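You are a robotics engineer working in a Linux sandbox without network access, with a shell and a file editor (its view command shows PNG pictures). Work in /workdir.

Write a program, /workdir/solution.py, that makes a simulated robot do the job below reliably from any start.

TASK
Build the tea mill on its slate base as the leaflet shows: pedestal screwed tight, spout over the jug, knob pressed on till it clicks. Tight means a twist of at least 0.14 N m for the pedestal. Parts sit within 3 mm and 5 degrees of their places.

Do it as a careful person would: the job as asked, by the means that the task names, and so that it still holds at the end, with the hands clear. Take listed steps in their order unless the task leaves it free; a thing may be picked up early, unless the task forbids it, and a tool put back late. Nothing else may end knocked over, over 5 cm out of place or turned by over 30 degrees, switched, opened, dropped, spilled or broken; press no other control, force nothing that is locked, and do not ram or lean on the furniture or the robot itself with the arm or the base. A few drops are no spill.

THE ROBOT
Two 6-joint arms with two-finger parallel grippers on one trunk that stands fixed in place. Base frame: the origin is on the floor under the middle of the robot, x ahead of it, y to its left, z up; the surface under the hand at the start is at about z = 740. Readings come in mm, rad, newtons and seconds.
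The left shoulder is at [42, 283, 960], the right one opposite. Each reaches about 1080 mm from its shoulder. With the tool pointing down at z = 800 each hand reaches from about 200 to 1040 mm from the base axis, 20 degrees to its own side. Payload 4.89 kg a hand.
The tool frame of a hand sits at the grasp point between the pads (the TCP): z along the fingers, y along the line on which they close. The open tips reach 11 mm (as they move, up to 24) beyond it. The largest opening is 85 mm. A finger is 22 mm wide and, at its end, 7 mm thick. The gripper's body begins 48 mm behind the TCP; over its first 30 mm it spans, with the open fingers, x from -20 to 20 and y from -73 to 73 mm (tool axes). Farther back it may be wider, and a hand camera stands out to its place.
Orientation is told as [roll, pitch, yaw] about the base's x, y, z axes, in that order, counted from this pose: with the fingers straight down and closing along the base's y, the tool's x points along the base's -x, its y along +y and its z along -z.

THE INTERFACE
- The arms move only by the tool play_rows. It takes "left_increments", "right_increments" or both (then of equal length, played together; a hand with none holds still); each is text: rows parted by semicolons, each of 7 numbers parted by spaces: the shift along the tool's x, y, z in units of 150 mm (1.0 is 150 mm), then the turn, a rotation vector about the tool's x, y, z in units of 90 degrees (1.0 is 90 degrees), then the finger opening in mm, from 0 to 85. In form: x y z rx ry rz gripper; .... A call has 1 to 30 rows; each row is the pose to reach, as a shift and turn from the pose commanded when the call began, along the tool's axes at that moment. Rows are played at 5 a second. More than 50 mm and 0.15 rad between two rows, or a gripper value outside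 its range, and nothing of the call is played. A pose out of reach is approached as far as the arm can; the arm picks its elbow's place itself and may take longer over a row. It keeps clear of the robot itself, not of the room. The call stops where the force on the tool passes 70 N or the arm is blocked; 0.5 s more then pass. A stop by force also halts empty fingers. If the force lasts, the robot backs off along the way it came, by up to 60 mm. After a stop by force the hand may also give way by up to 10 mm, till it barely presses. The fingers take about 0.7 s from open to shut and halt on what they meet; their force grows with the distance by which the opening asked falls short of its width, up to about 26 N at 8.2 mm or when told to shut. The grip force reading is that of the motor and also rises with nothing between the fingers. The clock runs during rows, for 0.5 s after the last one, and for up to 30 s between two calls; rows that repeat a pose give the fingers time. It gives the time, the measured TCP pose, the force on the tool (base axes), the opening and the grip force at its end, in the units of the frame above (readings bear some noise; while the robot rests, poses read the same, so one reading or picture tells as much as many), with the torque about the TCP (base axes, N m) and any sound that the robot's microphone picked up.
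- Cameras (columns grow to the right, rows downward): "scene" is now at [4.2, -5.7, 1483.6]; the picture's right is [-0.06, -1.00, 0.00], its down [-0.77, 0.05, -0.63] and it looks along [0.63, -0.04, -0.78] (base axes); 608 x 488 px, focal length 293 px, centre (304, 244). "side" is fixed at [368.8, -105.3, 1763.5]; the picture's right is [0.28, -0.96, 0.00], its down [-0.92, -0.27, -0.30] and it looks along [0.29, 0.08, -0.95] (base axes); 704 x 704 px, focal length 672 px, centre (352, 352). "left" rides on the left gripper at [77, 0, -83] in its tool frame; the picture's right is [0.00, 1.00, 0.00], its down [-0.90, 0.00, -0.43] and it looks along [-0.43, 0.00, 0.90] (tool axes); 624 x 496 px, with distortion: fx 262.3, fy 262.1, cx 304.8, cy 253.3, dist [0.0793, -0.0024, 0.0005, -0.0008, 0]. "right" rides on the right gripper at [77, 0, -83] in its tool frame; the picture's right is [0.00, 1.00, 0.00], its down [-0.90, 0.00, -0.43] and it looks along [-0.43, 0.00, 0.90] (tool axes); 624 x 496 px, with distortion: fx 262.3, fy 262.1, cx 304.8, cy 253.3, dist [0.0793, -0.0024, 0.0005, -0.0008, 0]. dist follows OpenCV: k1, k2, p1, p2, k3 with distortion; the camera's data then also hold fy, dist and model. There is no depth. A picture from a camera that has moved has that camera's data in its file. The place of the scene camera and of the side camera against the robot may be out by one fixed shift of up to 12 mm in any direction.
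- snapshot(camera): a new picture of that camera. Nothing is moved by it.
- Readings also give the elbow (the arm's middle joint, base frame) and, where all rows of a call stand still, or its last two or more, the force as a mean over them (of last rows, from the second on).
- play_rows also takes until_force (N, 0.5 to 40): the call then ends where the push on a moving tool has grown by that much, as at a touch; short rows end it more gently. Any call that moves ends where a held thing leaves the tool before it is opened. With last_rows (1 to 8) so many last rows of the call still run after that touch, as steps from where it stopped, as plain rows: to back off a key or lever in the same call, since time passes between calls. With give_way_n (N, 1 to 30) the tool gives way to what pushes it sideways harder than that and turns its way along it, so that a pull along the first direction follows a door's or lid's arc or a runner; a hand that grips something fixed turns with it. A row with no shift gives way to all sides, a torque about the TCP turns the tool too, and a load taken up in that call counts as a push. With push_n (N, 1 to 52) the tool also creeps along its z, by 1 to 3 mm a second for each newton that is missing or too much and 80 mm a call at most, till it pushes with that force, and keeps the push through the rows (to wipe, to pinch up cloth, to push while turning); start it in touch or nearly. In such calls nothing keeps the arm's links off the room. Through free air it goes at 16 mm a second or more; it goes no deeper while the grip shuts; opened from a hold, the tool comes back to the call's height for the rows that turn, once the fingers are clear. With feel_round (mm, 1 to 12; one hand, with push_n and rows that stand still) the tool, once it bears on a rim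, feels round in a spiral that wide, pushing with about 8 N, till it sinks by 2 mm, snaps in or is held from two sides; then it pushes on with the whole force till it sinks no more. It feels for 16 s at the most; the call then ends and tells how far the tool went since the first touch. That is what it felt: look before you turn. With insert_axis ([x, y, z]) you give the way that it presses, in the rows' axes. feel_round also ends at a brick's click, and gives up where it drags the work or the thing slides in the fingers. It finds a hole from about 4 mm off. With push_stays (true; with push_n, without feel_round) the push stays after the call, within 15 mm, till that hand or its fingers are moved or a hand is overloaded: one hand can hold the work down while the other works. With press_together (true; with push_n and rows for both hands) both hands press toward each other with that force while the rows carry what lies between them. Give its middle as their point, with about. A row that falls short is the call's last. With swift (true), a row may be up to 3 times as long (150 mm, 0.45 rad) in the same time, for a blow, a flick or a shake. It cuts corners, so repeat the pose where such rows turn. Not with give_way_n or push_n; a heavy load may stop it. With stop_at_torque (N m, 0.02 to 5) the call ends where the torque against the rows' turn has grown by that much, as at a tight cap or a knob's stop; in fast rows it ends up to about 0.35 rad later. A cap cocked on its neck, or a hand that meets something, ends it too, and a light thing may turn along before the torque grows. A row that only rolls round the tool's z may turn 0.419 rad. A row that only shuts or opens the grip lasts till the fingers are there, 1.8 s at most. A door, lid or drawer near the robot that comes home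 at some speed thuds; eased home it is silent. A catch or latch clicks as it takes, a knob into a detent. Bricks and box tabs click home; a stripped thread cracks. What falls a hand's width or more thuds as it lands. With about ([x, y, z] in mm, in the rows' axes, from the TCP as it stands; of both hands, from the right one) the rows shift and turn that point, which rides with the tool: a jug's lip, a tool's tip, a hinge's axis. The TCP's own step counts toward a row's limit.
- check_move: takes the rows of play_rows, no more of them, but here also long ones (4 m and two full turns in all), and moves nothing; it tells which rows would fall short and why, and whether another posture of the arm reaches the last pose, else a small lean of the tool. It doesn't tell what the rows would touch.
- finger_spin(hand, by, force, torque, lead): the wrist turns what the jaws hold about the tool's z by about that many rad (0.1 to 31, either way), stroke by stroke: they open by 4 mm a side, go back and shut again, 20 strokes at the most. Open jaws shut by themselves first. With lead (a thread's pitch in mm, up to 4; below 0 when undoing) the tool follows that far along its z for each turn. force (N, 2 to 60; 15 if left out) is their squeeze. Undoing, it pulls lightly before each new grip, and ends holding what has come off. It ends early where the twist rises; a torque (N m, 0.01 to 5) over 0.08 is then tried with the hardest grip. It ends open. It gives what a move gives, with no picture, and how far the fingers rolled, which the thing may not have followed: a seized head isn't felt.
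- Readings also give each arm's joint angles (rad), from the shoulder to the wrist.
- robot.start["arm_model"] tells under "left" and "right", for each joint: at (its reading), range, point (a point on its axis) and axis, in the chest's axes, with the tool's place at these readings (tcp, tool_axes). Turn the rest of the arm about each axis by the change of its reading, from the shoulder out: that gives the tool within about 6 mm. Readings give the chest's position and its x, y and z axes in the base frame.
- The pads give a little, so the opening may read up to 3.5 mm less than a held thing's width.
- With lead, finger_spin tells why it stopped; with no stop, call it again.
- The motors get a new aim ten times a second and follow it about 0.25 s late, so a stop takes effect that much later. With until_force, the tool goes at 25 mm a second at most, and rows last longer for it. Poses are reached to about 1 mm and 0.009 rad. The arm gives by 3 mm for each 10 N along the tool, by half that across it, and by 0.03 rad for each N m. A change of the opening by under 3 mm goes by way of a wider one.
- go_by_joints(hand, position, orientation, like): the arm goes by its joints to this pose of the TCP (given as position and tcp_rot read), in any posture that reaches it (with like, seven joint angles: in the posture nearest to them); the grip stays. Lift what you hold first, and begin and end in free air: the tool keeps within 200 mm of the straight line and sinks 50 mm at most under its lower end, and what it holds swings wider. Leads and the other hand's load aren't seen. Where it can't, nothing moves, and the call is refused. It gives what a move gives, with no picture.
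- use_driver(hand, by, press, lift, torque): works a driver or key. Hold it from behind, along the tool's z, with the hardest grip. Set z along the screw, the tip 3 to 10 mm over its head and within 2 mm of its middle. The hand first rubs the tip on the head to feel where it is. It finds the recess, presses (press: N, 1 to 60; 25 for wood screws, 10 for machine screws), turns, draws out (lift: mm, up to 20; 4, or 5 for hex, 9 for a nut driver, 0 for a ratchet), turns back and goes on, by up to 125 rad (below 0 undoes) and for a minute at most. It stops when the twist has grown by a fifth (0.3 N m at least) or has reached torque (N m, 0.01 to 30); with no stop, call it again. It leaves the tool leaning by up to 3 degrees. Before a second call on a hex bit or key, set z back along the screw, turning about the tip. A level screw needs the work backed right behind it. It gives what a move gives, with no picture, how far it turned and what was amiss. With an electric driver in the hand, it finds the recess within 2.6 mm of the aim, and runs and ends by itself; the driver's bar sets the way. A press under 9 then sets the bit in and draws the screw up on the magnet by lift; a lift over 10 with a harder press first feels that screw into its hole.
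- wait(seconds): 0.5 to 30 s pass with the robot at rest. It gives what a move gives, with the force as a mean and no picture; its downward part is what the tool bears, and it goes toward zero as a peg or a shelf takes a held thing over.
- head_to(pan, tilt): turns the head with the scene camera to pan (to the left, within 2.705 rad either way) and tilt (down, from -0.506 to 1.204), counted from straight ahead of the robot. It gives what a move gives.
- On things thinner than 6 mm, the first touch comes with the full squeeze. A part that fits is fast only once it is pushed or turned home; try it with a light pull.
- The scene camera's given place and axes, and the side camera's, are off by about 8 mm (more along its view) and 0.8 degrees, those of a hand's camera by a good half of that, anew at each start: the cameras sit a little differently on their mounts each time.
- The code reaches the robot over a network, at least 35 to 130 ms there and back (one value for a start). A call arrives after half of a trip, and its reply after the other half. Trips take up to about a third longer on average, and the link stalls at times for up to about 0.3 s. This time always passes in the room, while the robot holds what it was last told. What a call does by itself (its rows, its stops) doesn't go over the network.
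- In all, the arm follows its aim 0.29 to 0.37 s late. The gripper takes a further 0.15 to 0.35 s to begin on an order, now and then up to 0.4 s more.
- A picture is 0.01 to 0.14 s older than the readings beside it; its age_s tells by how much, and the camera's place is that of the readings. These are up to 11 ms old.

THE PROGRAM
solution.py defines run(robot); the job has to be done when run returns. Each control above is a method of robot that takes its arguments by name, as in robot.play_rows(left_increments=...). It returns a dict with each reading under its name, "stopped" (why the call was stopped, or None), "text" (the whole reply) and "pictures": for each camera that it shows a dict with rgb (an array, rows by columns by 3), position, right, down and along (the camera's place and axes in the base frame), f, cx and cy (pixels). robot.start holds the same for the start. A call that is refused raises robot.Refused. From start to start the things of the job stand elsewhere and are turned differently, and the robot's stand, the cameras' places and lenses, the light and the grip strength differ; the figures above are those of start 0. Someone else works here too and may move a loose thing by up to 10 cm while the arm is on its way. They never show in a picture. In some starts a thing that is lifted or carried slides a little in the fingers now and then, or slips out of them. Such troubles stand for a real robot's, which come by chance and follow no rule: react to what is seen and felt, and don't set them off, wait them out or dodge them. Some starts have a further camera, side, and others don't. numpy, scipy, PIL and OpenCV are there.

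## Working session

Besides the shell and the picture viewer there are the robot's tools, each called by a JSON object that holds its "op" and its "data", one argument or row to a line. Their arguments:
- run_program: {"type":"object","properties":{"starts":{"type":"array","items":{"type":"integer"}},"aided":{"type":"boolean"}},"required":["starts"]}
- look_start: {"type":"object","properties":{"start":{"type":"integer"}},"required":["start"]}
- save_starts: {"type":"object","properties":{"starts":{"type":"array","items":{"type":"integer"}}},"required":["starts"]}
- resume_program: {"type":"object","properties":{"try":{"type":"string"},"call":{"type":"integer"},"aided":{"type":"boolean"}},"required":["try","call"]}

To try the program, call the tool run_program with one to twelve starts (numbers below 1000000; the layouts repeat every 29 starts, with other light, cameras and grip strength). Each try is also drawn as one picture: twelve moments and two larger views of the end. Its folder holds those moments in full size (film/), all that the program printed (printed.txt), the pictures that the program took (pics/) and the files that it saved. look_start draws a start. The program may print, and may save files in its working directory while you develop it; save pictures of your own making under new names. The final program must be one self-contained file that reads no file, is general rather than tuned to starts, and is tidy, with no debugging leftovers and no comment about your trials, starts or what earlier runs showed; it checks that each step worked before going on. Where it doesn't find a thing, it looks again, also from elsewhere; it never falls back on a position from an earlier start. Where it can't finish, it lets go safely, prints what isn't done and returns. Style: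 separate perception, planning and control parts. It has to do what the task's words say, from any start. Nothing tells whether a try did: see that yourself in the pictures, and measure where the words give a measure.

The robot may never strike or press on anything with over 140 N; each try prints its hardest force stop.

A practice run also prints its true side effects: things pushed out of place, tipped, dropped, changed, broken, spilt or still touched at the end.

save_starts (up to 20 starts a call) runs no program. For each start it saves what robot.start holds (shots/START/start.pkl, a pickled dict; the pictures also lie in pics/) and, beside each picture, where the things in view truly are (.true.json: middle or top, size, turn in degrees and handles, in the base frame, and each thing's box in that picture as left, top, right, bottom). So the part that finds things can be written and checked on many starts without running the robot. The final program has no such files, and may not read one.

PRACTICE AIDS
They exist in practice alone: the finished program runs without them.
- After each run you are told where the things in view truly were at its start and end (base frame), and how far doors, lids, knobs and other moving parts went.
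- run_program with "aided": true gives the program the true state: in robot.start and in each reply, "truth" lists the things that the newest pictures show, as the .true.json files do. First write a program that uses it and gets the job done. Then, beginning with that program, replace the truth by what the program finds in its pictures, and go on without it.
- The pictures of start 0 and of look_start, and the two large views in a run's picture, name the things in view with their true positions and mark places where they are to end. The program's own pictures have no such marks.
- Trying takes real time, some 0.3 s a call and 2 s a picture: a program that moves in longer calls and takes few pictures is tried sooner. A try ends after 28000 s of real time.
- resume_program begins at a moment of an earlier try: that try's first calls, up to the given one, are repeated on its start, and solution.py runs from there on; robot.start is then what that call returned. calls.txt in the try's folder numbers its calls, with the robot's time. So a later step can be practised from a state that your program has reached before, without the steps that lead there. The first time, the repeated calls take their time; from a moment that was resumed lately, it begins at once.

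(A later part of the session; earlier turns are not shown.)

```bash
cd /workdir && cat dev/lib0.py dev/e5.py dev/e6.py dev/t7.py dev/t8.py; ls runs | tail -30; cat runs/008*/printed.txt | head -150
```

```text
import numpy as np, cv2, json, pickle, time
from scipy.spatial.transform import Rotation as Rot
R0=np.diag([-1.,1,-1])
def rot_from(rpy): return Rot.from_euler('xyz',rpy).as_matrix()@R0
def rpy_from(R): return Rot.from_matrix(R@R0).as_euler('xyz')
def down(yaw,pitch=0,roll=0): return rot_from([roll,pitch,yaw])
class Arm:
    def __init__(s,robot,hand):
        s.r=robot; s.h=hand; s.last=robot.start; s.sync(); s.g=min(85.,float(robot.start[hand+'_finger_gap']))
    def meas(s):
        return np.array(s.last[s.h+'_position'],float), rot_from(s.last[s.h+'_tcp_rot'])
    def sync(s): s.p,s.R=s.meas()
    def rows(s,poses):
        out=[]
        for p,R,g in poses:
            d=s.R.T@(np.array(p)-s.p)/150; w=Rot.from_matrix(s.R.T@R).as_rotvec()/(np.pi/2)
            out.append(' '.join('%.5f'%v for v in [*d,*w])+' %.2f'%g)
        return '; '.join(out)
    def play(s,poses,**kw):
        s.last=s.r.play_rows(**{s.h+'_increments':s.rows(poses)},**kw)
        s.g=poses[-1][2]
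        if s.last['stopped'] or 'push_n' in kw or 'give_way_n' in kw: s.sync()
        else:
            s.p,s.R=np.array(poses[-1][0],float),poses[-1][1]
            e=s.err()
            if np.linalg.norm(e[0])>8 or np.linalg.norm(e[1])>.05: print('DEVIATION',e,s.last['text']); raise SystemError('deviation')
        return s.last
    def move(s,p=None,R=None,g=None,step=45,astep=.14,hold=0,**kw):
        p=s.p if p is None else np.array(p,float); R=s.R if R is None else R; g=s.g if g is None else g
        w=Rot.from_matrix(s.R.T@R).as_rotvec()
        n=int(max(1,np.ceil(np.linalg.norm(p-s.p)/step),np.ceil(np.linalg.norm(w)/astep)))
        P=[(s.p+(p-s.p)*k/n, s.R@Rot.from_rotvec(w*k/n).as_matrix(),g) for k in range(1,n+1)]
        P+=[P[-1]]*hold
        while P:
            r=s.play(P[:20 if len(P)>20 and np.linalg.norm(w)>2.5 else 30],**kw); P=P[20 if len(P)>20 and np.linalg.norm(w)>2.5 else 30:]
            if r['stopped']: print('STOP',s.h,r['stopped']); break
        return r
    def grip(s,g,n=4): return s.play([(s.p,s.R,g)]*n)
    def snap(s):
        r=s.r.snapshot(camera=s.h); s.snapr=r; return r['pictures'][s.h]
    def err(s):
        p,R=s.meas(); return np.round(p-s.p,2), np.round(Rot.from_matrix(R@s.R.T).as_rotvec(),4)
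CAM=np.array([77.,0,-83]); CAMZ=np.array([-.43,0,.903])
def view_pose(target,dist,R,up=0.):
    "tcp position that puts target on the camera axis (up: rad toward the picture's top)"
    a=np.arcsin(.43)-up
    d=np.array([-np.sin(a),0,np.cos(a)])
    return np.array(target)-R@(CAM+d*dist)
def truth(r,name): return [t for t in r['truth'] if t['name']==name]

def ext(g): return np.interp(g,[0,20,40,58,70,85],[24,23.9,22.4,19.4,16.2,10.8])
def brief(A,tag):
    r=A.last; h=A.h
    extra=[l for l in r['text'].split('\n') if not l.startswith(('left_','right_','chest','head','clock','left joints','right joints'))]
    print(tag,'t',r['clock'],'p',r[h+'_position'],r[h+'_tcp_rot'],'F',r[h+'_wrist_force'],'M',r[h+'_moment'],'gap',r[h+'_finger_gap'],extra)
def fine(A,p,tol=.45):
    for k in range(4):
        e=(np.array(p)-A.meas()[0])*[1,1,0]
        if np.linalg.norm(e)<tol: break
        A.move(A.p+e*.8)
G={'pedestal':(44,42),'spout dish':(19,14),'serving jug':(56,36),'sipping cup':(50,22),'blue seal ring':(40,1.5),'valve core':(16,13),'brewing pot':(58,35),'steel strainer':(58,23),'brewing pot lid':(58,6),'wooden knob':(20,4)}
def run(robot):
    np.set_printoptions(precision=3,suppress=True,linewidth=200)
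    L=Arm(robot,'left'); Rr=Arm(robot,'right')
    log=[]
    def shot(A,name):
        pic=A.snap(); log.append((name,A.h,pic,A.last[A.h+'_position'],A.last[A.h+'_tcp_rot'],A.last[A.h+'_finger_gap'],A.snapr['truth']))
        return A.snapr
    L.move([450,450,1050]); 
    def base(A,u,v):
        t=truth(A.snapr,'slate base')[0]; a=np.radians(t['yaw'])
        return np.array(t['centre'][:2])+[np.cos(a)*u-np.sin(a)*v,np.sin(a)*u+np.cos(a)*v],a
    def pick(A,name,yaw,near=None,off=0):
        w,tip=G[name]
        ts=truth(robot.start,name); t=ts[near or 0]; c=np.array(t['centre'])
        A.move([A.p[0],A.p[1],max(A.p[2],980)])
        A.move([c[0],c[1],980],down(yaw),g=min(85,w+18)); A.move([c[0],c[1],t['foot_top_z'][1]+50],hold=1)
        t=min(truth(shot(A,name+' above'),name),key=lambda t:np.linalg.norm(t['centre']-c)); c=np.array(t['centre'])
        a=np.radians(t['yaw']); c[:2]-=off*np.array([np.cos(a),np.sin(a)])
        z=t['foot_top_z'][0]+tip+ext(w)
        A.move([c[0],c[1],A.p[2]]); A.move([c[0],c[1],z],step=15); fine(A,c)
        shot(A,name+' before'); A.grip(0,1); brief(A,name+' grip'); h=A.meas()[0][2]-t['foot_top_z'][0]
        A.move([c[0],c[1],980]); brief(A,' lifted')
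        return h,a
    def place(A,name,h,uv,zs,yaw,clear,f=5):
        xy,a=base(A,*uv)
        A.move([*xy,A.p[2]],down(yaw),hold=1); shot(A,name+' carried'); xy,a=base(A,*uv)
        A.move([*xy,zs+h+clear+4],step=25,hold=1); fine(A,[*xy,0]); shot(A,name+' over'); brief(A,f' over {xy}')
        A.move(A.p-[0,0,clear+9],step=3,until_force=f); brief(A,' down'); print('   bottom at',A.meas()[0][2]-h)
        if A.meas()[0][2]-h>zs+3 and name!='pedestal':
            A.play([(A.p,A.R,0)]*2,push_n=8,feel_round=4); brief(A,' feel'); print('   bottom at',A.meas()[0][2]-h)
    def release(A,name):
        A.grip(min(85,G[name][0]+10),1); A.sync(); brief(A,' open'); A.move(A.p+[0,0,60],hold=1); r=shot(A,name+' after'); print('  TRUE',[(t['centre'],t['foot_top_z'],t['yaw'],t['tilt']) for t in truth(r,name)])
    try:
        A=Rr
        h,_=pick(A,'pedestal',0); place(A,'pedestal',h,(-75,12),759,0,13)
        A.play([(A.p,A.R,0)]*3,push_n=6); brief(A,' push'); print('   bottom at',A.meas()[0][2]-h)
        for k in range(8):
            A.last=robot.finger_spin(hand='right',by=12,force=20,torque=.2,lead=1.25); A.sync(); A.g=A.last['right_finger_gap']; brief(A,' spin')
            r=shot(A,'spun'); print('  TRUE',[(t['centre'],t['foot_top_z'],t['yaw'],t['tilt']) for t in truth(r,'pedestal')])
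            if A.last['stopped'] or truth(r,'pedestal')[0]['foot_top_z'][0]<759.5: break
        release(A,'pedestal')
        h,_=pick(A,'serving jug',1.2); place(A,'serving jug',h,(3,12),755.5,1.57,4); release(A,'serving jug')
        h,_=pick(A,'sipping cup',0,0); place(A,'sipping cup',h,(88,37),755.5,0,4); release(A,'sipping cup')
        h,_=pick(A,'sipping cup',0,1); place(A,'sipping cup',h,(88,-37),755.5,0,4); release(A,'sipping cup')
        h,a=pick(A,'spout dish',1.0,off=11); place(A,'spout dish',h,(-75,12),816,1.0+base(A,0,0)[1]-a,7); release(A,'spout dish')
        A.move([450,-450,1050],down(0)); A=L
        h,_=pick(A,'blue seal ring',0); place(A,'blue seal ring',h,(-75,12),825,0,24); release(A,'blue seal ring')
        h,_=pick(A,'valve core',0); place(A,'valve core',h,(-75,12),837,0,11); release(A,'valve core')
        h,_=pick(A,'brewing pot',-1.2); place(A,'brewing pot',h,(-75,12),833,0,31); release(A,'brewing pot')
        h,_=pick(A,'steel strainer',0); place(A,'steel strainer',h,(-75,12),869,0,24); release(A,'steel strainer')
        h,_=pick(A,'brewing pot lid',0); place(A,'brewing pot lid',h,(-75,12),895,0,7); release(A,'brewing pot lid')
        h,_=pick(A,'wooden knob',0); place(A,'wooden knob',h,(-75,12),908,0,11)
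        for f in (8,14,20,26):
            A.play([(A.p,A.R,0)]*5,push_n=f); brief(A,' push'); print('   bottom at',A.meas()[0][2]-h)
            if 'click' in A.last['text']: break
        release(A,'wooden knob')
        A.move([500,300,1050])
    finally: pickle.dump(log,open('log.pkl','wb'))
def run(robot):
    L=Arm(robot,'left'); Rr=Arm(robot,'right')
    log=[]
    def shot(A,name):
        pic=A.snap(); log.append((name,A.h,pic,A.last[A.h+'_position'],A.last[A.h+'_tcp_rot'],A.last[A.h+'_finger_gap'],A.snapr['truth']))
    def both(pl,pr):
        n=int(np.ceil(max(np.linalg.norm(np.array(pl)-L.p),np.linalg.norm(np.array(pr)-Rr.p))/48))
        rows=lambda A,p:A.rows([(A.p+(np.array(p)-A.p)*min(k,n)/n,down(0),85) for k in range(1,n+2)])
        L.last=Rr.last=robot.play_rows(left_increments=rows(L,pl),right_increments=rows(Rr,pr))
        L.p,Rr.p=np.array(pl,float),np.array(pr,float); L.R=Rr.R=down(0)
    for x,y in ((570,130),(720,130),(720,-130),(570,-130),(420,-130),(420,130)):
        both([x,y+260,1010],[x,y-260,1010]); shot(L,'survey'); shot(Rr,'survey')
    t=truth(robot.start,'slate base')[0]; a=np.radians(t['yaw']); c=np.array([t['centre'][0]+30*np.cos(a),t['centre'][1]+30*np.sin(a),760])
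    L.move([420,480,1010])
    for A,s in ((Rr,-1),(L,1)):
        for yaw,pitch,dist in ((0,0.2,170),(1.5,0.25,180),(0,-0.25,200),(-1.5,0.,190)):
            R=down(yaw*s,pitch); p=view_pose(c,dist,R,up=.2); p[2]=max(p[2],855)
            A.move(p,R,hold=1); shot(A,'cal')
        if A is Rr: A.move([420,-480,1010])
    pickle.dump((log,robot.start['truth'],robot.start['arm_model']),open('log.pkl','wb'))
from S import *
m={'left':Camera(),'right':Camera()}
m['right'].error=np.array([-1.56,0,0.32,.006,.003,.003]); m['left'].error=np.array([-2.4,-.65,-2.57,.007,-.001,-.002])
log=pickle.load(open('runs/008_start0/log.pkl','rb'))
for c in m.values(): c.balance([p for p in [pic_of(l,m) for l in log] if p.camera is c]); print(c.table_tint)
ims=[]
for i,l in enumerate(log):
    if not l[0].endswith('before'): continue
    name=l[0][:-7]; shape=KEY[name]
    P=[pic_of(x,m) for x in log[i-1:i+3]]
    t=min([t for t in l[6] if t['name']==name],key=lambda t:norm(np.array(t['centre'])-l[3])); a=np.radians(t['yaw']); c=np.array(t['centre'])-(11*heading(a) if shape is DISH else 0)
    x=fit(Thing(shape,level_pose(c[0],c[1],t['foot_top_z'][0],a)),P[:2],SLIDING)
    h=P[1].tool.inverse()@x.pose
    s=f"{shape.name:10s} q{x.support:.2f} {x.likeness:.2f} held {h.origin.round(2)}"
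    for p in P[2:]:
        for sp in ((3,3,3,.1,.1,.1),(3,3,.01,.001,.001,.1)):
            f=fit(x.at(p.tool@h),[p],sp); g=p.tool.inverse()@f.pose
            s+=f" | {(g.origin-h.origin).round(1)} {np.degrees(g.axis[:2]).round(1)} {f.support:.2f}"
        s+=f" {f.likeness:.2f}\n"+' '*48
    ims.append(overlay([f],P[3],size=330))
    print(s.rstrip())
mont(ims,'tmp/a.png',6)
from S import *
for s in (0,5,11):
    st=pickle.load(open(f'shots/{s}/start.pkl','rb'))
    st2=pickle.load(open(f'shots/{s+1}/start.pkl','rb'))
    for side in('left','right'):
        A=Arm(st,side); r=st2[side+'_tcp_rot']; t0=time.time()
        q=A.joints(Pose(np.array(st2[side+'_position']),tool_axes(r[2],r[1],r[0]))); print(q,np.delete(st2[side+'_joint angles'],2),time.time()-t0)
003_start0
004_start0
005_start0
006_start0
007_start0
008_start0
010_start31
010_start36
010_start40
010_start42
010_start43
010_start47
010_start50
010_start51
010_start52
010_start53
pedestal grip t 11.9 p [437.2, -73.7, 804.1] [0.0, 0.0, 0.0] F [-0.1, 0.4, -0.1] M [0.01, -0.01, 0.01] gap 43.3 []
 lifted t 13.4 p [434.9, -75.6, 980.5] [0.0, 0.0, 0.0] F [0.2, 0.2, -1.2] M [-0.01, 0.02, -0.02] gap 43.3 []
 over [597.  45.] t 19.2 p [596.6, 44.9, 840.2] [0.0, 0.0, 0.002] F [-0.3, 0.0, -1.6] M [0.01, -0.04, 0.0] gap 43.3 []
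STOP right stopped in row 6 (right hand): the force on the tool changed by as much as was asked; the commanded pose now lies on the row's line, as far along as the tool got
 down t 21.1 p [596.9, 45.2, 829.2] [0.0, 0.0, 0.002] F [-0.4, 0.0, -3.5] M [0.02, 0.01, 0.02] gap 43.3 ["stopped in row 6 (right hand): the force on the tool changed by as much as was asked; the commanded pose now lies on the row's line, as far along as the tool got"]
   bottom at 765.1
 push t 22.4 p [596.9, 45.1, 829.2] [0.0, 0.0, 0.0] F [-2.0, 2.3, 6.1] M [-0.06, 0.07, -0.04] gap 43.3 []
   bottom at 765.1
 spin t 74.9 p [596.3, 45.0, 827.6] [0.012, -0.002, 0.565] F [0.1, 0.5, -0.2] M [0.01, 0.02, -0.02] gap 64.8 ['fingers rolled: 12.008', 'strokes: 6']
  TRUE [([596.0, 45.0, 794.0], [763.0, 826.0], -178.0, 0)]
 spin t 120.7 p [596.1, 45.2, 825.0] [0.002, 0.007, -2.014] F [-0.2, 0.7, 0.1] M [-0.04, -0.03, 0.02] gap 64.8 ['fingers rolled: 12.008', 'strokes: 5']
  TRUE [([596.0, 45.0, 792.0], [760.0, 824.0], -145.0, 0)]
 spin t 145.2 p [596.2, 45.4, 825.1] [-0.002, -0.011, 1.154] F [0.0, 0.8, -0.4] M [0.01, -0.02, -0.01] gap 64.8 ['fingers rolled: 0.698', 'strokes: 2', 'stopped: the twist at the wrist rose to the torque asked for']
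  TRUE [([596.0, 45.0, 792.0], [760.0, 824.0], 156.0, 0)]
 open t 146.6 p [596.2, 45.4, 825.1] [-0.002, -0.011, 1.154] F [-0.4, -0.3, 0.4] M [0.02, -0.03, -0.02] gap 53.8 []
  TRUE [([596.0, 45.0, 792.0], [760.0, 824.0], 156.0, 0)]
serving jug grip t 159.4 p [468.7, -410.0, 796.7] [0.0, -0.002, 1.201] F [-0.1, -0.9, -0.6] M [0.05, -0.01, 0.03] gap 55.1 []
 lifted t 161.1 p [468.0, -411.2, 979.5] [0.002, -0.002, 1.201] F [0.5, -0.3, -0.9] M [-0.03, 0.01, -0.01] gap 55.1 []
 over [597. -33.] t 167.2 p [596.9, -33.3, 820.7] [0.0, -0.003, 1.569] F [0.3, -0.1, -1.4] M [-0.01, -0.01, -0.03] gap 55.1 []
STOP right stopped in row 3 (right hand): the force on the tool changed by as much as was asked; the commanded pose now lies on the row's line, as far along as the tool got
 down t 168.7 p [596.6, -33.3, 816.8] [0.0, -0.004, 1.567] F [0.0, 0.3, 0.2] M [-0.03, 0.04, 0.01] gap 55.1 ["stopped in row 3 (right hand): the force on the tool changed by as much as was asked; the commanded pose now lies on the row's line, as far along as the tool got"]
   bottom at 760.0999999999999
 feel t 185.9 p [598.3, -29.6, 811.7] [0.005, -0.004, 1.646] F [-10.3, 0.9, 6.6] M [0.17, 0.44, 0.12] gap 54.9 ['the right tool went since the first touch: [1.8, 3.6, -4.9]']
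   bottom at 755.0
 open t 187.7 p [598.4, -29.8, 811.8] [0.007, -0.004, 1.644] F [0.5, 0.7, -0.7] M [0.02, -0.01, 0.01] gap 65.9 []
  TRUE [([598.0, -32.0, 784.0], [756.0, 812.0], 25.0, 0)]
sipping cup grip t 203.2 p [696.4, -246.5, 792.1] [-0.004, -0.016, -0.005] F [0.8, -1.0, -0.3] M [-0.01, 0.03, 0.01] gap 48.5 []
 lifted t 204.9 p [696.4, -246.5, 980.4] [-0.004, -0.014, -0.005] F [-0.2, -0.7, -0.2] M [0.02, -0.01, 0.0] gap 48.5 []
 over [ 622. -118.] t 209.9 p [621.9, -118.2, 806.9] [-0.004, -0.016, -0.005] F [0.1, -0.5, -1.4] M [0.0, -0.02, 0.04] gap 48.5 []
STOP right stopped in row 4 (right hand): the force on the tool changed by as much as was asked; the commanded pose now lies on the row's line, as far along as the tool got
 down t 211.5 p [622.8, -118.3, 800.0] [-0.004, -0.016, -0.005] F [-0.5, 0.6, 0.1] M [0.01, -0.02, -0.03] gap 48.5 ["stopped in row 4 (right hand): the force on the tool changed by as much as was asked; the commanded pose now lies on the row's line, as far along as the tool got"]
   bottom at 755.9
 open t 212.8 p [622.8, -118.3, 799.9] [-0.004, -0.016, -0.005] F [-0.3, -0.5, 0.4] M [0.01, -0.02, 0.0] gap 60.3 []
  TRUE [([623.0, -118.0, 774.0], [756.0, 792.0], 169.0, 0), ([808.0, -328.0, 758.0], [740.0, 776.0], -99.0, 0)]
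sipping cup grip t 224.6 p [808.1, -327.9, 784.6] [0.004, -0.002, 0.005] F [-0.4, -0.1, -0.3] M [-0.06, -0.01, 0.01] gap 48.7 []
 lifted t 226.3 p [809.0, -323.7, 980.2] [0.004, 0.0, 0.005] F [0.1, 0.9, -0.1] M [-0.01, -0.01, 0.06] gap 48.7 []
 over [ 548. -118.] t 233.1 p [548.3, -117.9, 807.2] [0.004, -0.002, 0.005] F [-0.5, 0.2, -0.2] M [-0.03, -0.02, 0.02] gap 48.7 []
STOP right stopped in row 5 (right hand): the force on the tool changed by as much as was asked; the commanded pose now lies on the row's line, as far along as the tool got
 down t 234.8 p [548.9, -116.7, 800.3] [0.002, -0.002, 0.005] F [-0.2, -0.2, 0.2] M [-0.03, -0.03, 0.02] gap 48.7 ["stopped in row 5 (right hand): the force on the tool changed by as much as was asked; the commanded pose now lies on the row's line, as far along as the tool got"]
   bottom at 755.6999999999999
 open t 236.1 p [548.8, -116.6, 800.2] [0.002, -0.002, 0.005] F [-0.2, 0.3, 0.1] M [0.0, 0.0, -0.03] gap 60.0 []
  TRUE [([623.0, -118.0, 774.0], [756.0, 792.0], 169.0, 0), ([549.0, -117.0, 774.0], [756.0, 792.0], -99.0, 0)]
spout dish grip t 250.0 p [522.1, -282.7, 787.1] [0.0, -0.003, 0.997] F [0.5, 0.3, 0.0] M [-0.01, 0.0, -0.03] gap 20.1 []
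 lifted t 251.7 p [524.4, -282.1, 982.7] [0.0, -0.002, 0.997] F [0.6, 0.5, -1.5] M [0.02, 0.04, -0.03] gap 20.1 []
 over [597.  45.] t 257.7 p [597.1, 45.0, 866.2] [0.003, -0.003, -0.504] F [0.4, -0.7, -0.5] M [0.02, 0.03, 0.04] gap 20.1 []
STOP right stopped in row 5 (right hand): the force on the tool changed by as much as was asked; the commanded pose now lies on the row's line, as far along as the tool got
 down t 259.4 p [596.8, 44.7, 861.4] [0.003, -0.002, -0.504] F [0.3, 0.3, -0.9] M [0.04, 0.04, 0.01] gap 20.1 ["stopped in row 5 (right hand): the force on the tool changed by as much as was asked; the commanded pose now lies on the row's line, as far along as the tool got"]
   bottom at 822.3
 feel t 261.9 p [595.7, 44.5, 855.6] [0.004, -0.009, -0.504] F [-1.0, 0.7, 0.9] M [-0.02, 0.04, 0.02] gap 20.1 ['the right tool went since the first touch: [-1.3, 0.7, -5.3]', 'stopped in row 2 (right hand): it sank and bears again, or is held from two sides; the commanded pose is now the measured one']
   bottom at 816.5
 open t 263.2 p [595.7, 44.5, 855.6] [0.004, -0.009, -0.506] F [-0.2, -0.8, 0.4] M [-0.02, 0.01, -0.02] gap 29.4 []
  TRUE [([597.0, 34.0, 832.0], [816.0, 847.0], -87.0, 0)]
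blue seal ring grip t 277.9 p [788.6, 223.2, 763.3] [0.0, 0.0, 0.0] F [0.0, 0.0, -0.2] M [0.03, 0.04, 0.01] gap 38.4 []
 lifted t 279.6 p [788.6, 224.3, 980.3] [0.0, 0.002, 0.002] F [-0.5, 0.5, -0.8] M [-0.01, 0.0, -0.02] gap 38.4 []
 over [597.  45.] t 287.2 p [596.3, 44.9, 875.7] [0.0, 0.0, 0.0] F [-0.1, -0.3, -0.3] M [0.01, -0.02, -0.02] gap 38.4 []
STOP left stopped in row 10 (left hand): the force on the tool changed by as much as was asked; the commanded pose now lies on the row's line, as far along as the tool got
 down t 290.0 p [596.9, 44.6, 851.8] [0.0, 0.0, 0.0] F [-1.0, -0.2, 0.5] M [0.05, -0.01, 0.07] gap 38.4 ["stopped in row 10 (left hand): the force on the tool changed by as much as was asked; the commanded pose now lies on the row's line, as far along as the tool got"]
   bottom at 828.5
 feel t 297.0 p [594.0, 43.9, 852.0] [0.003, -0.011, 0.003] F [1.5, 0.6, 0.8] M [0.0, -0.01, -0.01] gap 38.4 ['the left tool went since the first touch: [-2.8, -0.8, 0.2]', 'stopped in row 2 (left hand): it sank and bears again, or is held from two sides; the commanded pose is now the measured one']
   bottom at 828.7
 open t 298.3 p [594.0, 43.9, 851.9] [0.003, -0.011, 0.003] F [0.1, 0.2, 0.0] M [0.0, 0.01, 0.03] gap 49.2 []
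  TRUE [([595.0, 44.0, 833.0], [829.0, 837.0], 166.0, 0)]
valve core grip t 308.5 p [693.8, -16.0, 777.5] [-0.002, 0.0, 0.004] F [0.0, 0.1, 0.1] M [0.03, -0.03, 0.0] gap 16.0 []
 lifted t 310.2 p [694.3, -15.5, 980.0] [-0.002, 0.002, 0.004] F [1.0, -0.5, -1.4] M [0.02, 0.03, 0.0] gap 15.5 []
 over [597.  45.] t 313.5 p [596.9, 44.8, 890.8] [-0.002, 0.0, 0.004] F [0.1, 0.4, -0.4] M [-0.03, 0.0, 0.02] gap 15.5 []
STOP left stopped in row 7 (left hand): the force on the tool changed by as much as was asked; the commanded pose now lies on the row's line, as far along as the tool got
 down t 315.9 p [597.0, 44.3, 873.4] [-0.002, 0.0, 0.004] F [-0.3, 0.2, 0.1] M [0.0, 0.02, -0.01] gap 15.5 ["stopped in row 7 (left hand): the force on the tool changed by as much as was asked; the commanded pose now lies on the row's line, as far along as the tool got"]
   bottom at 835.9
 open t 317.2 p [597.0, 44.3, 873.4] [-0.002, 0.0, 0.004] F [0.5, 0.3, 0.6] M [-0.01, -0.01, 0.01] gap 25.7 []
  TRUE [([597.0, 44.0, 849.0], [836.0, 862.0], 126.0, 0)]
brewing pot grip t 332.0 p [676.8, 245.5, 802.1] [0.0, 0.0, -1.208] F [0.0, -0.3, 0.0] M [0.05, 0.03, 0.0] gap 57.7 []
 lifted t 333.5 p [676.1, 244.0, 979.8] [-0.002, 0.0, -1.208] F [0.3, 0.4, -1.2] M [-0.03, 0.03, -0.01] gap 56.7 []
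 over [597.  45.] t 339.6 p [596.8, 45.3, 921.2] [-0.001, 0.0, -0.007] F [0.5, -0.2, -1.0] M [0.02, 0.0, -0.02] gap 56.7 []
STOP left stopped in row 12 (left hand): the force on the tool changed by as much as was asked; the commanded pose now lies on the row's line, as far along as the tool got
 down t 342.7 p [597.2, 46.3, 895.8] [-0.001, 0.0, -0.007] F [0.2, 0.3, -1.0] M [-0.01, -0.03, -0.01] gap 56.7 ["stopped in row 12 (left hand): the force on the tool changed by as much as was asked; the commanded pose now lies on the row's line, as far along as the tool got"]
   bottom at 841.6999999999999
 feel t 360.0 p [598.3, 47.3, 894.3] [0.002, 0.002, 0.009] F [-5.3, -1.4, 9.1] M [-0.01, 0.19, 0.0] gap 56.7 ['the left tool went since the first touch: [1.4, 1.1, -1.2]']
   bottom at 840.1999999999999
 open t 362.3 p [598.2, 47.2, 894.4] [0.002, 0.002, 0.009] F [0.0, -0.3, 0.1] M [0.01, -0.01, -0.01] gap 68.4 []
  TRUE [([597.0, 47.0, 866.0], [837.0, 895.0], -145.0, 0)]
steel strainer grip t 374.4 p [670.9, 338.2, 787.2] [0.006, 0.002, 0.0] F [-0.1, -0.2, 0.3] M [-0.03, 0.03, -0.02] gap 57.2 []
 lifted t 376.1 p [674.4, 336.6, 975.5] [0.004, 0.002, 0.0] F [1.3, -0.1, -0.2] M [0.0, 0.0, -0.01] gap 57.2 []
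 over [597.  45.] t 383.3 p [597.2, 44.7, 932.4] [0.002, 0.0, 0.0] F [-0.4, 0.7, 0.4] M [0.0, 0.02, -0.05] gap 57.2 []
STOP left stopped in row 8 (left hand): the force on the tool changed by as much as was asked; the commanded pose now lies on the row's line, as far along as the tool got
 down t 385.8 p [597.5, 45.6, 914.7] [0.002, 0.0, 0.0] F [0.6, 0.0, 0.5] M [0.06, 0.02, -0.02] gap 57.2 ["stopped in row 8 (left hand): the force on the tool changed by as much as was asked; the commanded pose now lies on the row's line, as far along as the tool got"]
   bottom at 875.5
 feel t 403.1 p [595.6, 45.6, 914.2] [-0.012, -0.005, -0.014] F [2.2, -2.4, 8.2] M [-0.29, -0.01, 0.07] gap 57.2 ['the left tool went since the first touch: [-2.0, 0.3, -0.1]']
   bottom at 875.0
 open t 404.9 p [595.6, 45.6, 914.1] [-0.012, -0.003, -0.014] F [0.4, -0.5, -0.8] M [0.05, 0.0, 0.01] gap 68.3 []
  TRUE [([596.0, 45.0, 889.0], [873.0, 904.0], -105.0, 0)]
brewing pot lid grip t 417.6 p [788.2, 314.2, 764.6] [0.012, 0.004, -0.005] F [-0.2, -0.2, -0.3] M [0.02, 0.0, 0.03] gap 58.2 []
 lifted t 419.3 p [788.6, 315.0, 980.0] [0.012, 0.005, -0.005] F [0.0, 0.2, -1.1] M [0.0, 0.01, 0.02] gap 58.2 []
 over [597.  45.] t 426.7 p [597.2, 45.7, 926.0] [0.012, 0.004, -0.005] F [-0.3, -0.6, -0.7] M [0.02, -0.04, -0.01] gap 58.2 []
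STOP left stopped in row 4 (left hand): the force on the tool changed by as much as was asked; the commanded pose now lies on the row's line, as far along as the tool got
 down t 428.3 p [597.5, 45.2, 922.6] [0.012, 0.004, -0.005] F [-0.2, 1.1, 0.5] M [-0.01, -0.02, 0.01] gap 58.2 ["stopped in row 4 (left hand): the force on the tool changed by as much as was asked; the commanded pose now lies on the row's line, as far along as the tool got"]
   bottom at 898.0
 open t 429.9 p [597.4, 45.2, 922.5] [0.012, 0.004, -0.005] F [0.0, 0.3, -0.4] M [0.01, -0.03, 0.01] gap 68.8 []
  TRUE [([597.0, 45.0, 909.0], [898.0, 920.0], -179.0, 0)]
wooden knob grip t 440.7 p [722.6, -109.6, 768.4] [0.002, 0.002, 0.003] F [0.1, 0.2, -0.4] M [0.0, -0.01, -0.03] gap 20.1 []
 lifted t 442.4 p [721.8, -109.7, 978.6] [0.0, -0.002, 0.004] F [1.2, 0.5, -0.2] M [0.01, 0.02, 0.04] gap 20.1 []
 over [597.  45.] t 447.6 p [596.8, 45.4, 952.7] [0.0, -0.003, 0.004] F [-0.7, 0.9, -0.5] M [0.02, 0.01, 0.01] gap 20.1 []
STOP left stopped in row 6 (left hand): the force on the tool changed by as much as was asked; the commanded pose now lies on the row's line, as far along as the tool got
 down t 449.5 p [596.1, 45.4, 941.6] [0.0, -0.005, 0.003] F [0.4, -0.6, 0.0] M [0.0, -0.03, 0.01] gap 20.1 ['heard: snap', "stopped in row 6 (left hand): the force on the tool changed by as much as was asked; the commanded pose now lies on the row's line, as far along as the tool got"]
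   bottom at 913.2
 feel t 466.8 p [595.5, 47.2, 938.3] [-0.005, -0.002, 0.014] F [-0.9, -2.0, 6.7] M [-0.11, 0.06, 0.03] gap 20.1 ['the left tool went since the first touch: [-0.8, 1.3, -3.3]']
   bottom at 909.9
 push t 468.5 p [595.7, 47.4, 938.2] [-0.005, -0.005, 0.014] F [0.1, -2.0, 7.3] M [-0.1, -0.05, 0.0] gap 20.1 []
   bottom at 909.8000000000001
 push t 470.2 p [595.9, 47.2, 937.7] [-0.005, -0.005, 0.014] F [-2.0, -1.8, 12.9] M [-0.02, 0.01, -0.06] gap 20.1 []
   bottom at 909.3000000000001
 push t 471.9 p [596.2, 46.9, 936.0] [-0.004, -0.007, 0.014] F [-1.8, -1.4, 19.3] M [-0.04, 0.08, -0.01] gap 20.1 []
   bottom at 907.6
 push t 473.6 p [596.4, 46.8, 936.0] [-0.004, -0.007, 0.014] F [-3.0, -1.2, 24.9] M [0.01, 0.12, -0.03] gap 20.1 []
   bottom at 907.6
 open t 475.3 p [597.2, 46.9, 936.0] [-0.002, -0.007, 0.014] F [-0.9, 0.2, 0.4] M [-0.03, -0.02, 0.01] gap 29.5 []
DEVIATION (array([ -1.6,   2.6, -11.3]), array([-0.   ,  0.006, -0.   ])) clock: 476.6
left_position: [595.6, 49.5, 984.7]
left_tcp_rot: [-0.002, -0.001, 0.014]
left_wrist_force: [-0.9, -0.2, 0.1]
left_moment: [0.0, -0.02, 0.01]
left_finger_gap: 29.5
left_gripper_force: 0.1
left_joint angles: [0.398, 0.4, 0.0, 1.496, 1.899, 1.569, 0.412]
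left_elbow: [212.4, 348.8, 1349.3]
right_position: [450.6, -451.7, 1049.7]
right_tcp_rot: [0.0, 0.003, -0.003]
right_wrist_force: [0.6, -0.2, 0.2]
right_moment: [-0.04, 0.02, 0.0]
right_finger_gap: 29.4
right_gripper_force: 0.0
right_joint angles: [-0.429, -0.274, 0.0, 2.042, 1.765, 1.573, -0.424]
right_elbow: [-40.7, -365.4, 1369.2]
left joints allow a turn about the tool's z of: [3.316, -2.618]
chest position: [-0.0, -0.2, 959.9]
chest axes: [[1.0, 0.0, 0.0], [0.0, 1.0, 0.0], [0.0, 0.0, 1.0]]
head pan, tilt: [-0.063, 0.888]
Traceback (most recent call last):
  File "solution.py", line 117, in run
    release(A,'wooden knob')
    ~~~~~~~^^^^^^^^^^^^^^^^^
  File "solution.py", line 93, in release
    A.grip(min(85,G[name][0]+10),1); A.sync(); brief(A,' open'); A.move(A.p+[0,0,60],hold=1); r=shot(A,name+' after'); print('  TRUE',[(t['centre'],t['foot_top_z'],t['yaw'],t['tilt']) for t in truth(r,name)])
                                                                 ~~~~~~^^^^^^^^^^^^^^^^^^^^^
  File "solution.py", line 35, in move
    r=s.play(P[:20 if len(P)>20 and np.linalg.norm(w)>2.5 else 30],**kw); P=P[20 if len(P)>20 and np.linalg.norm(w)>2.5 else 30:]
  File "solution.py", line 26, in play
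```

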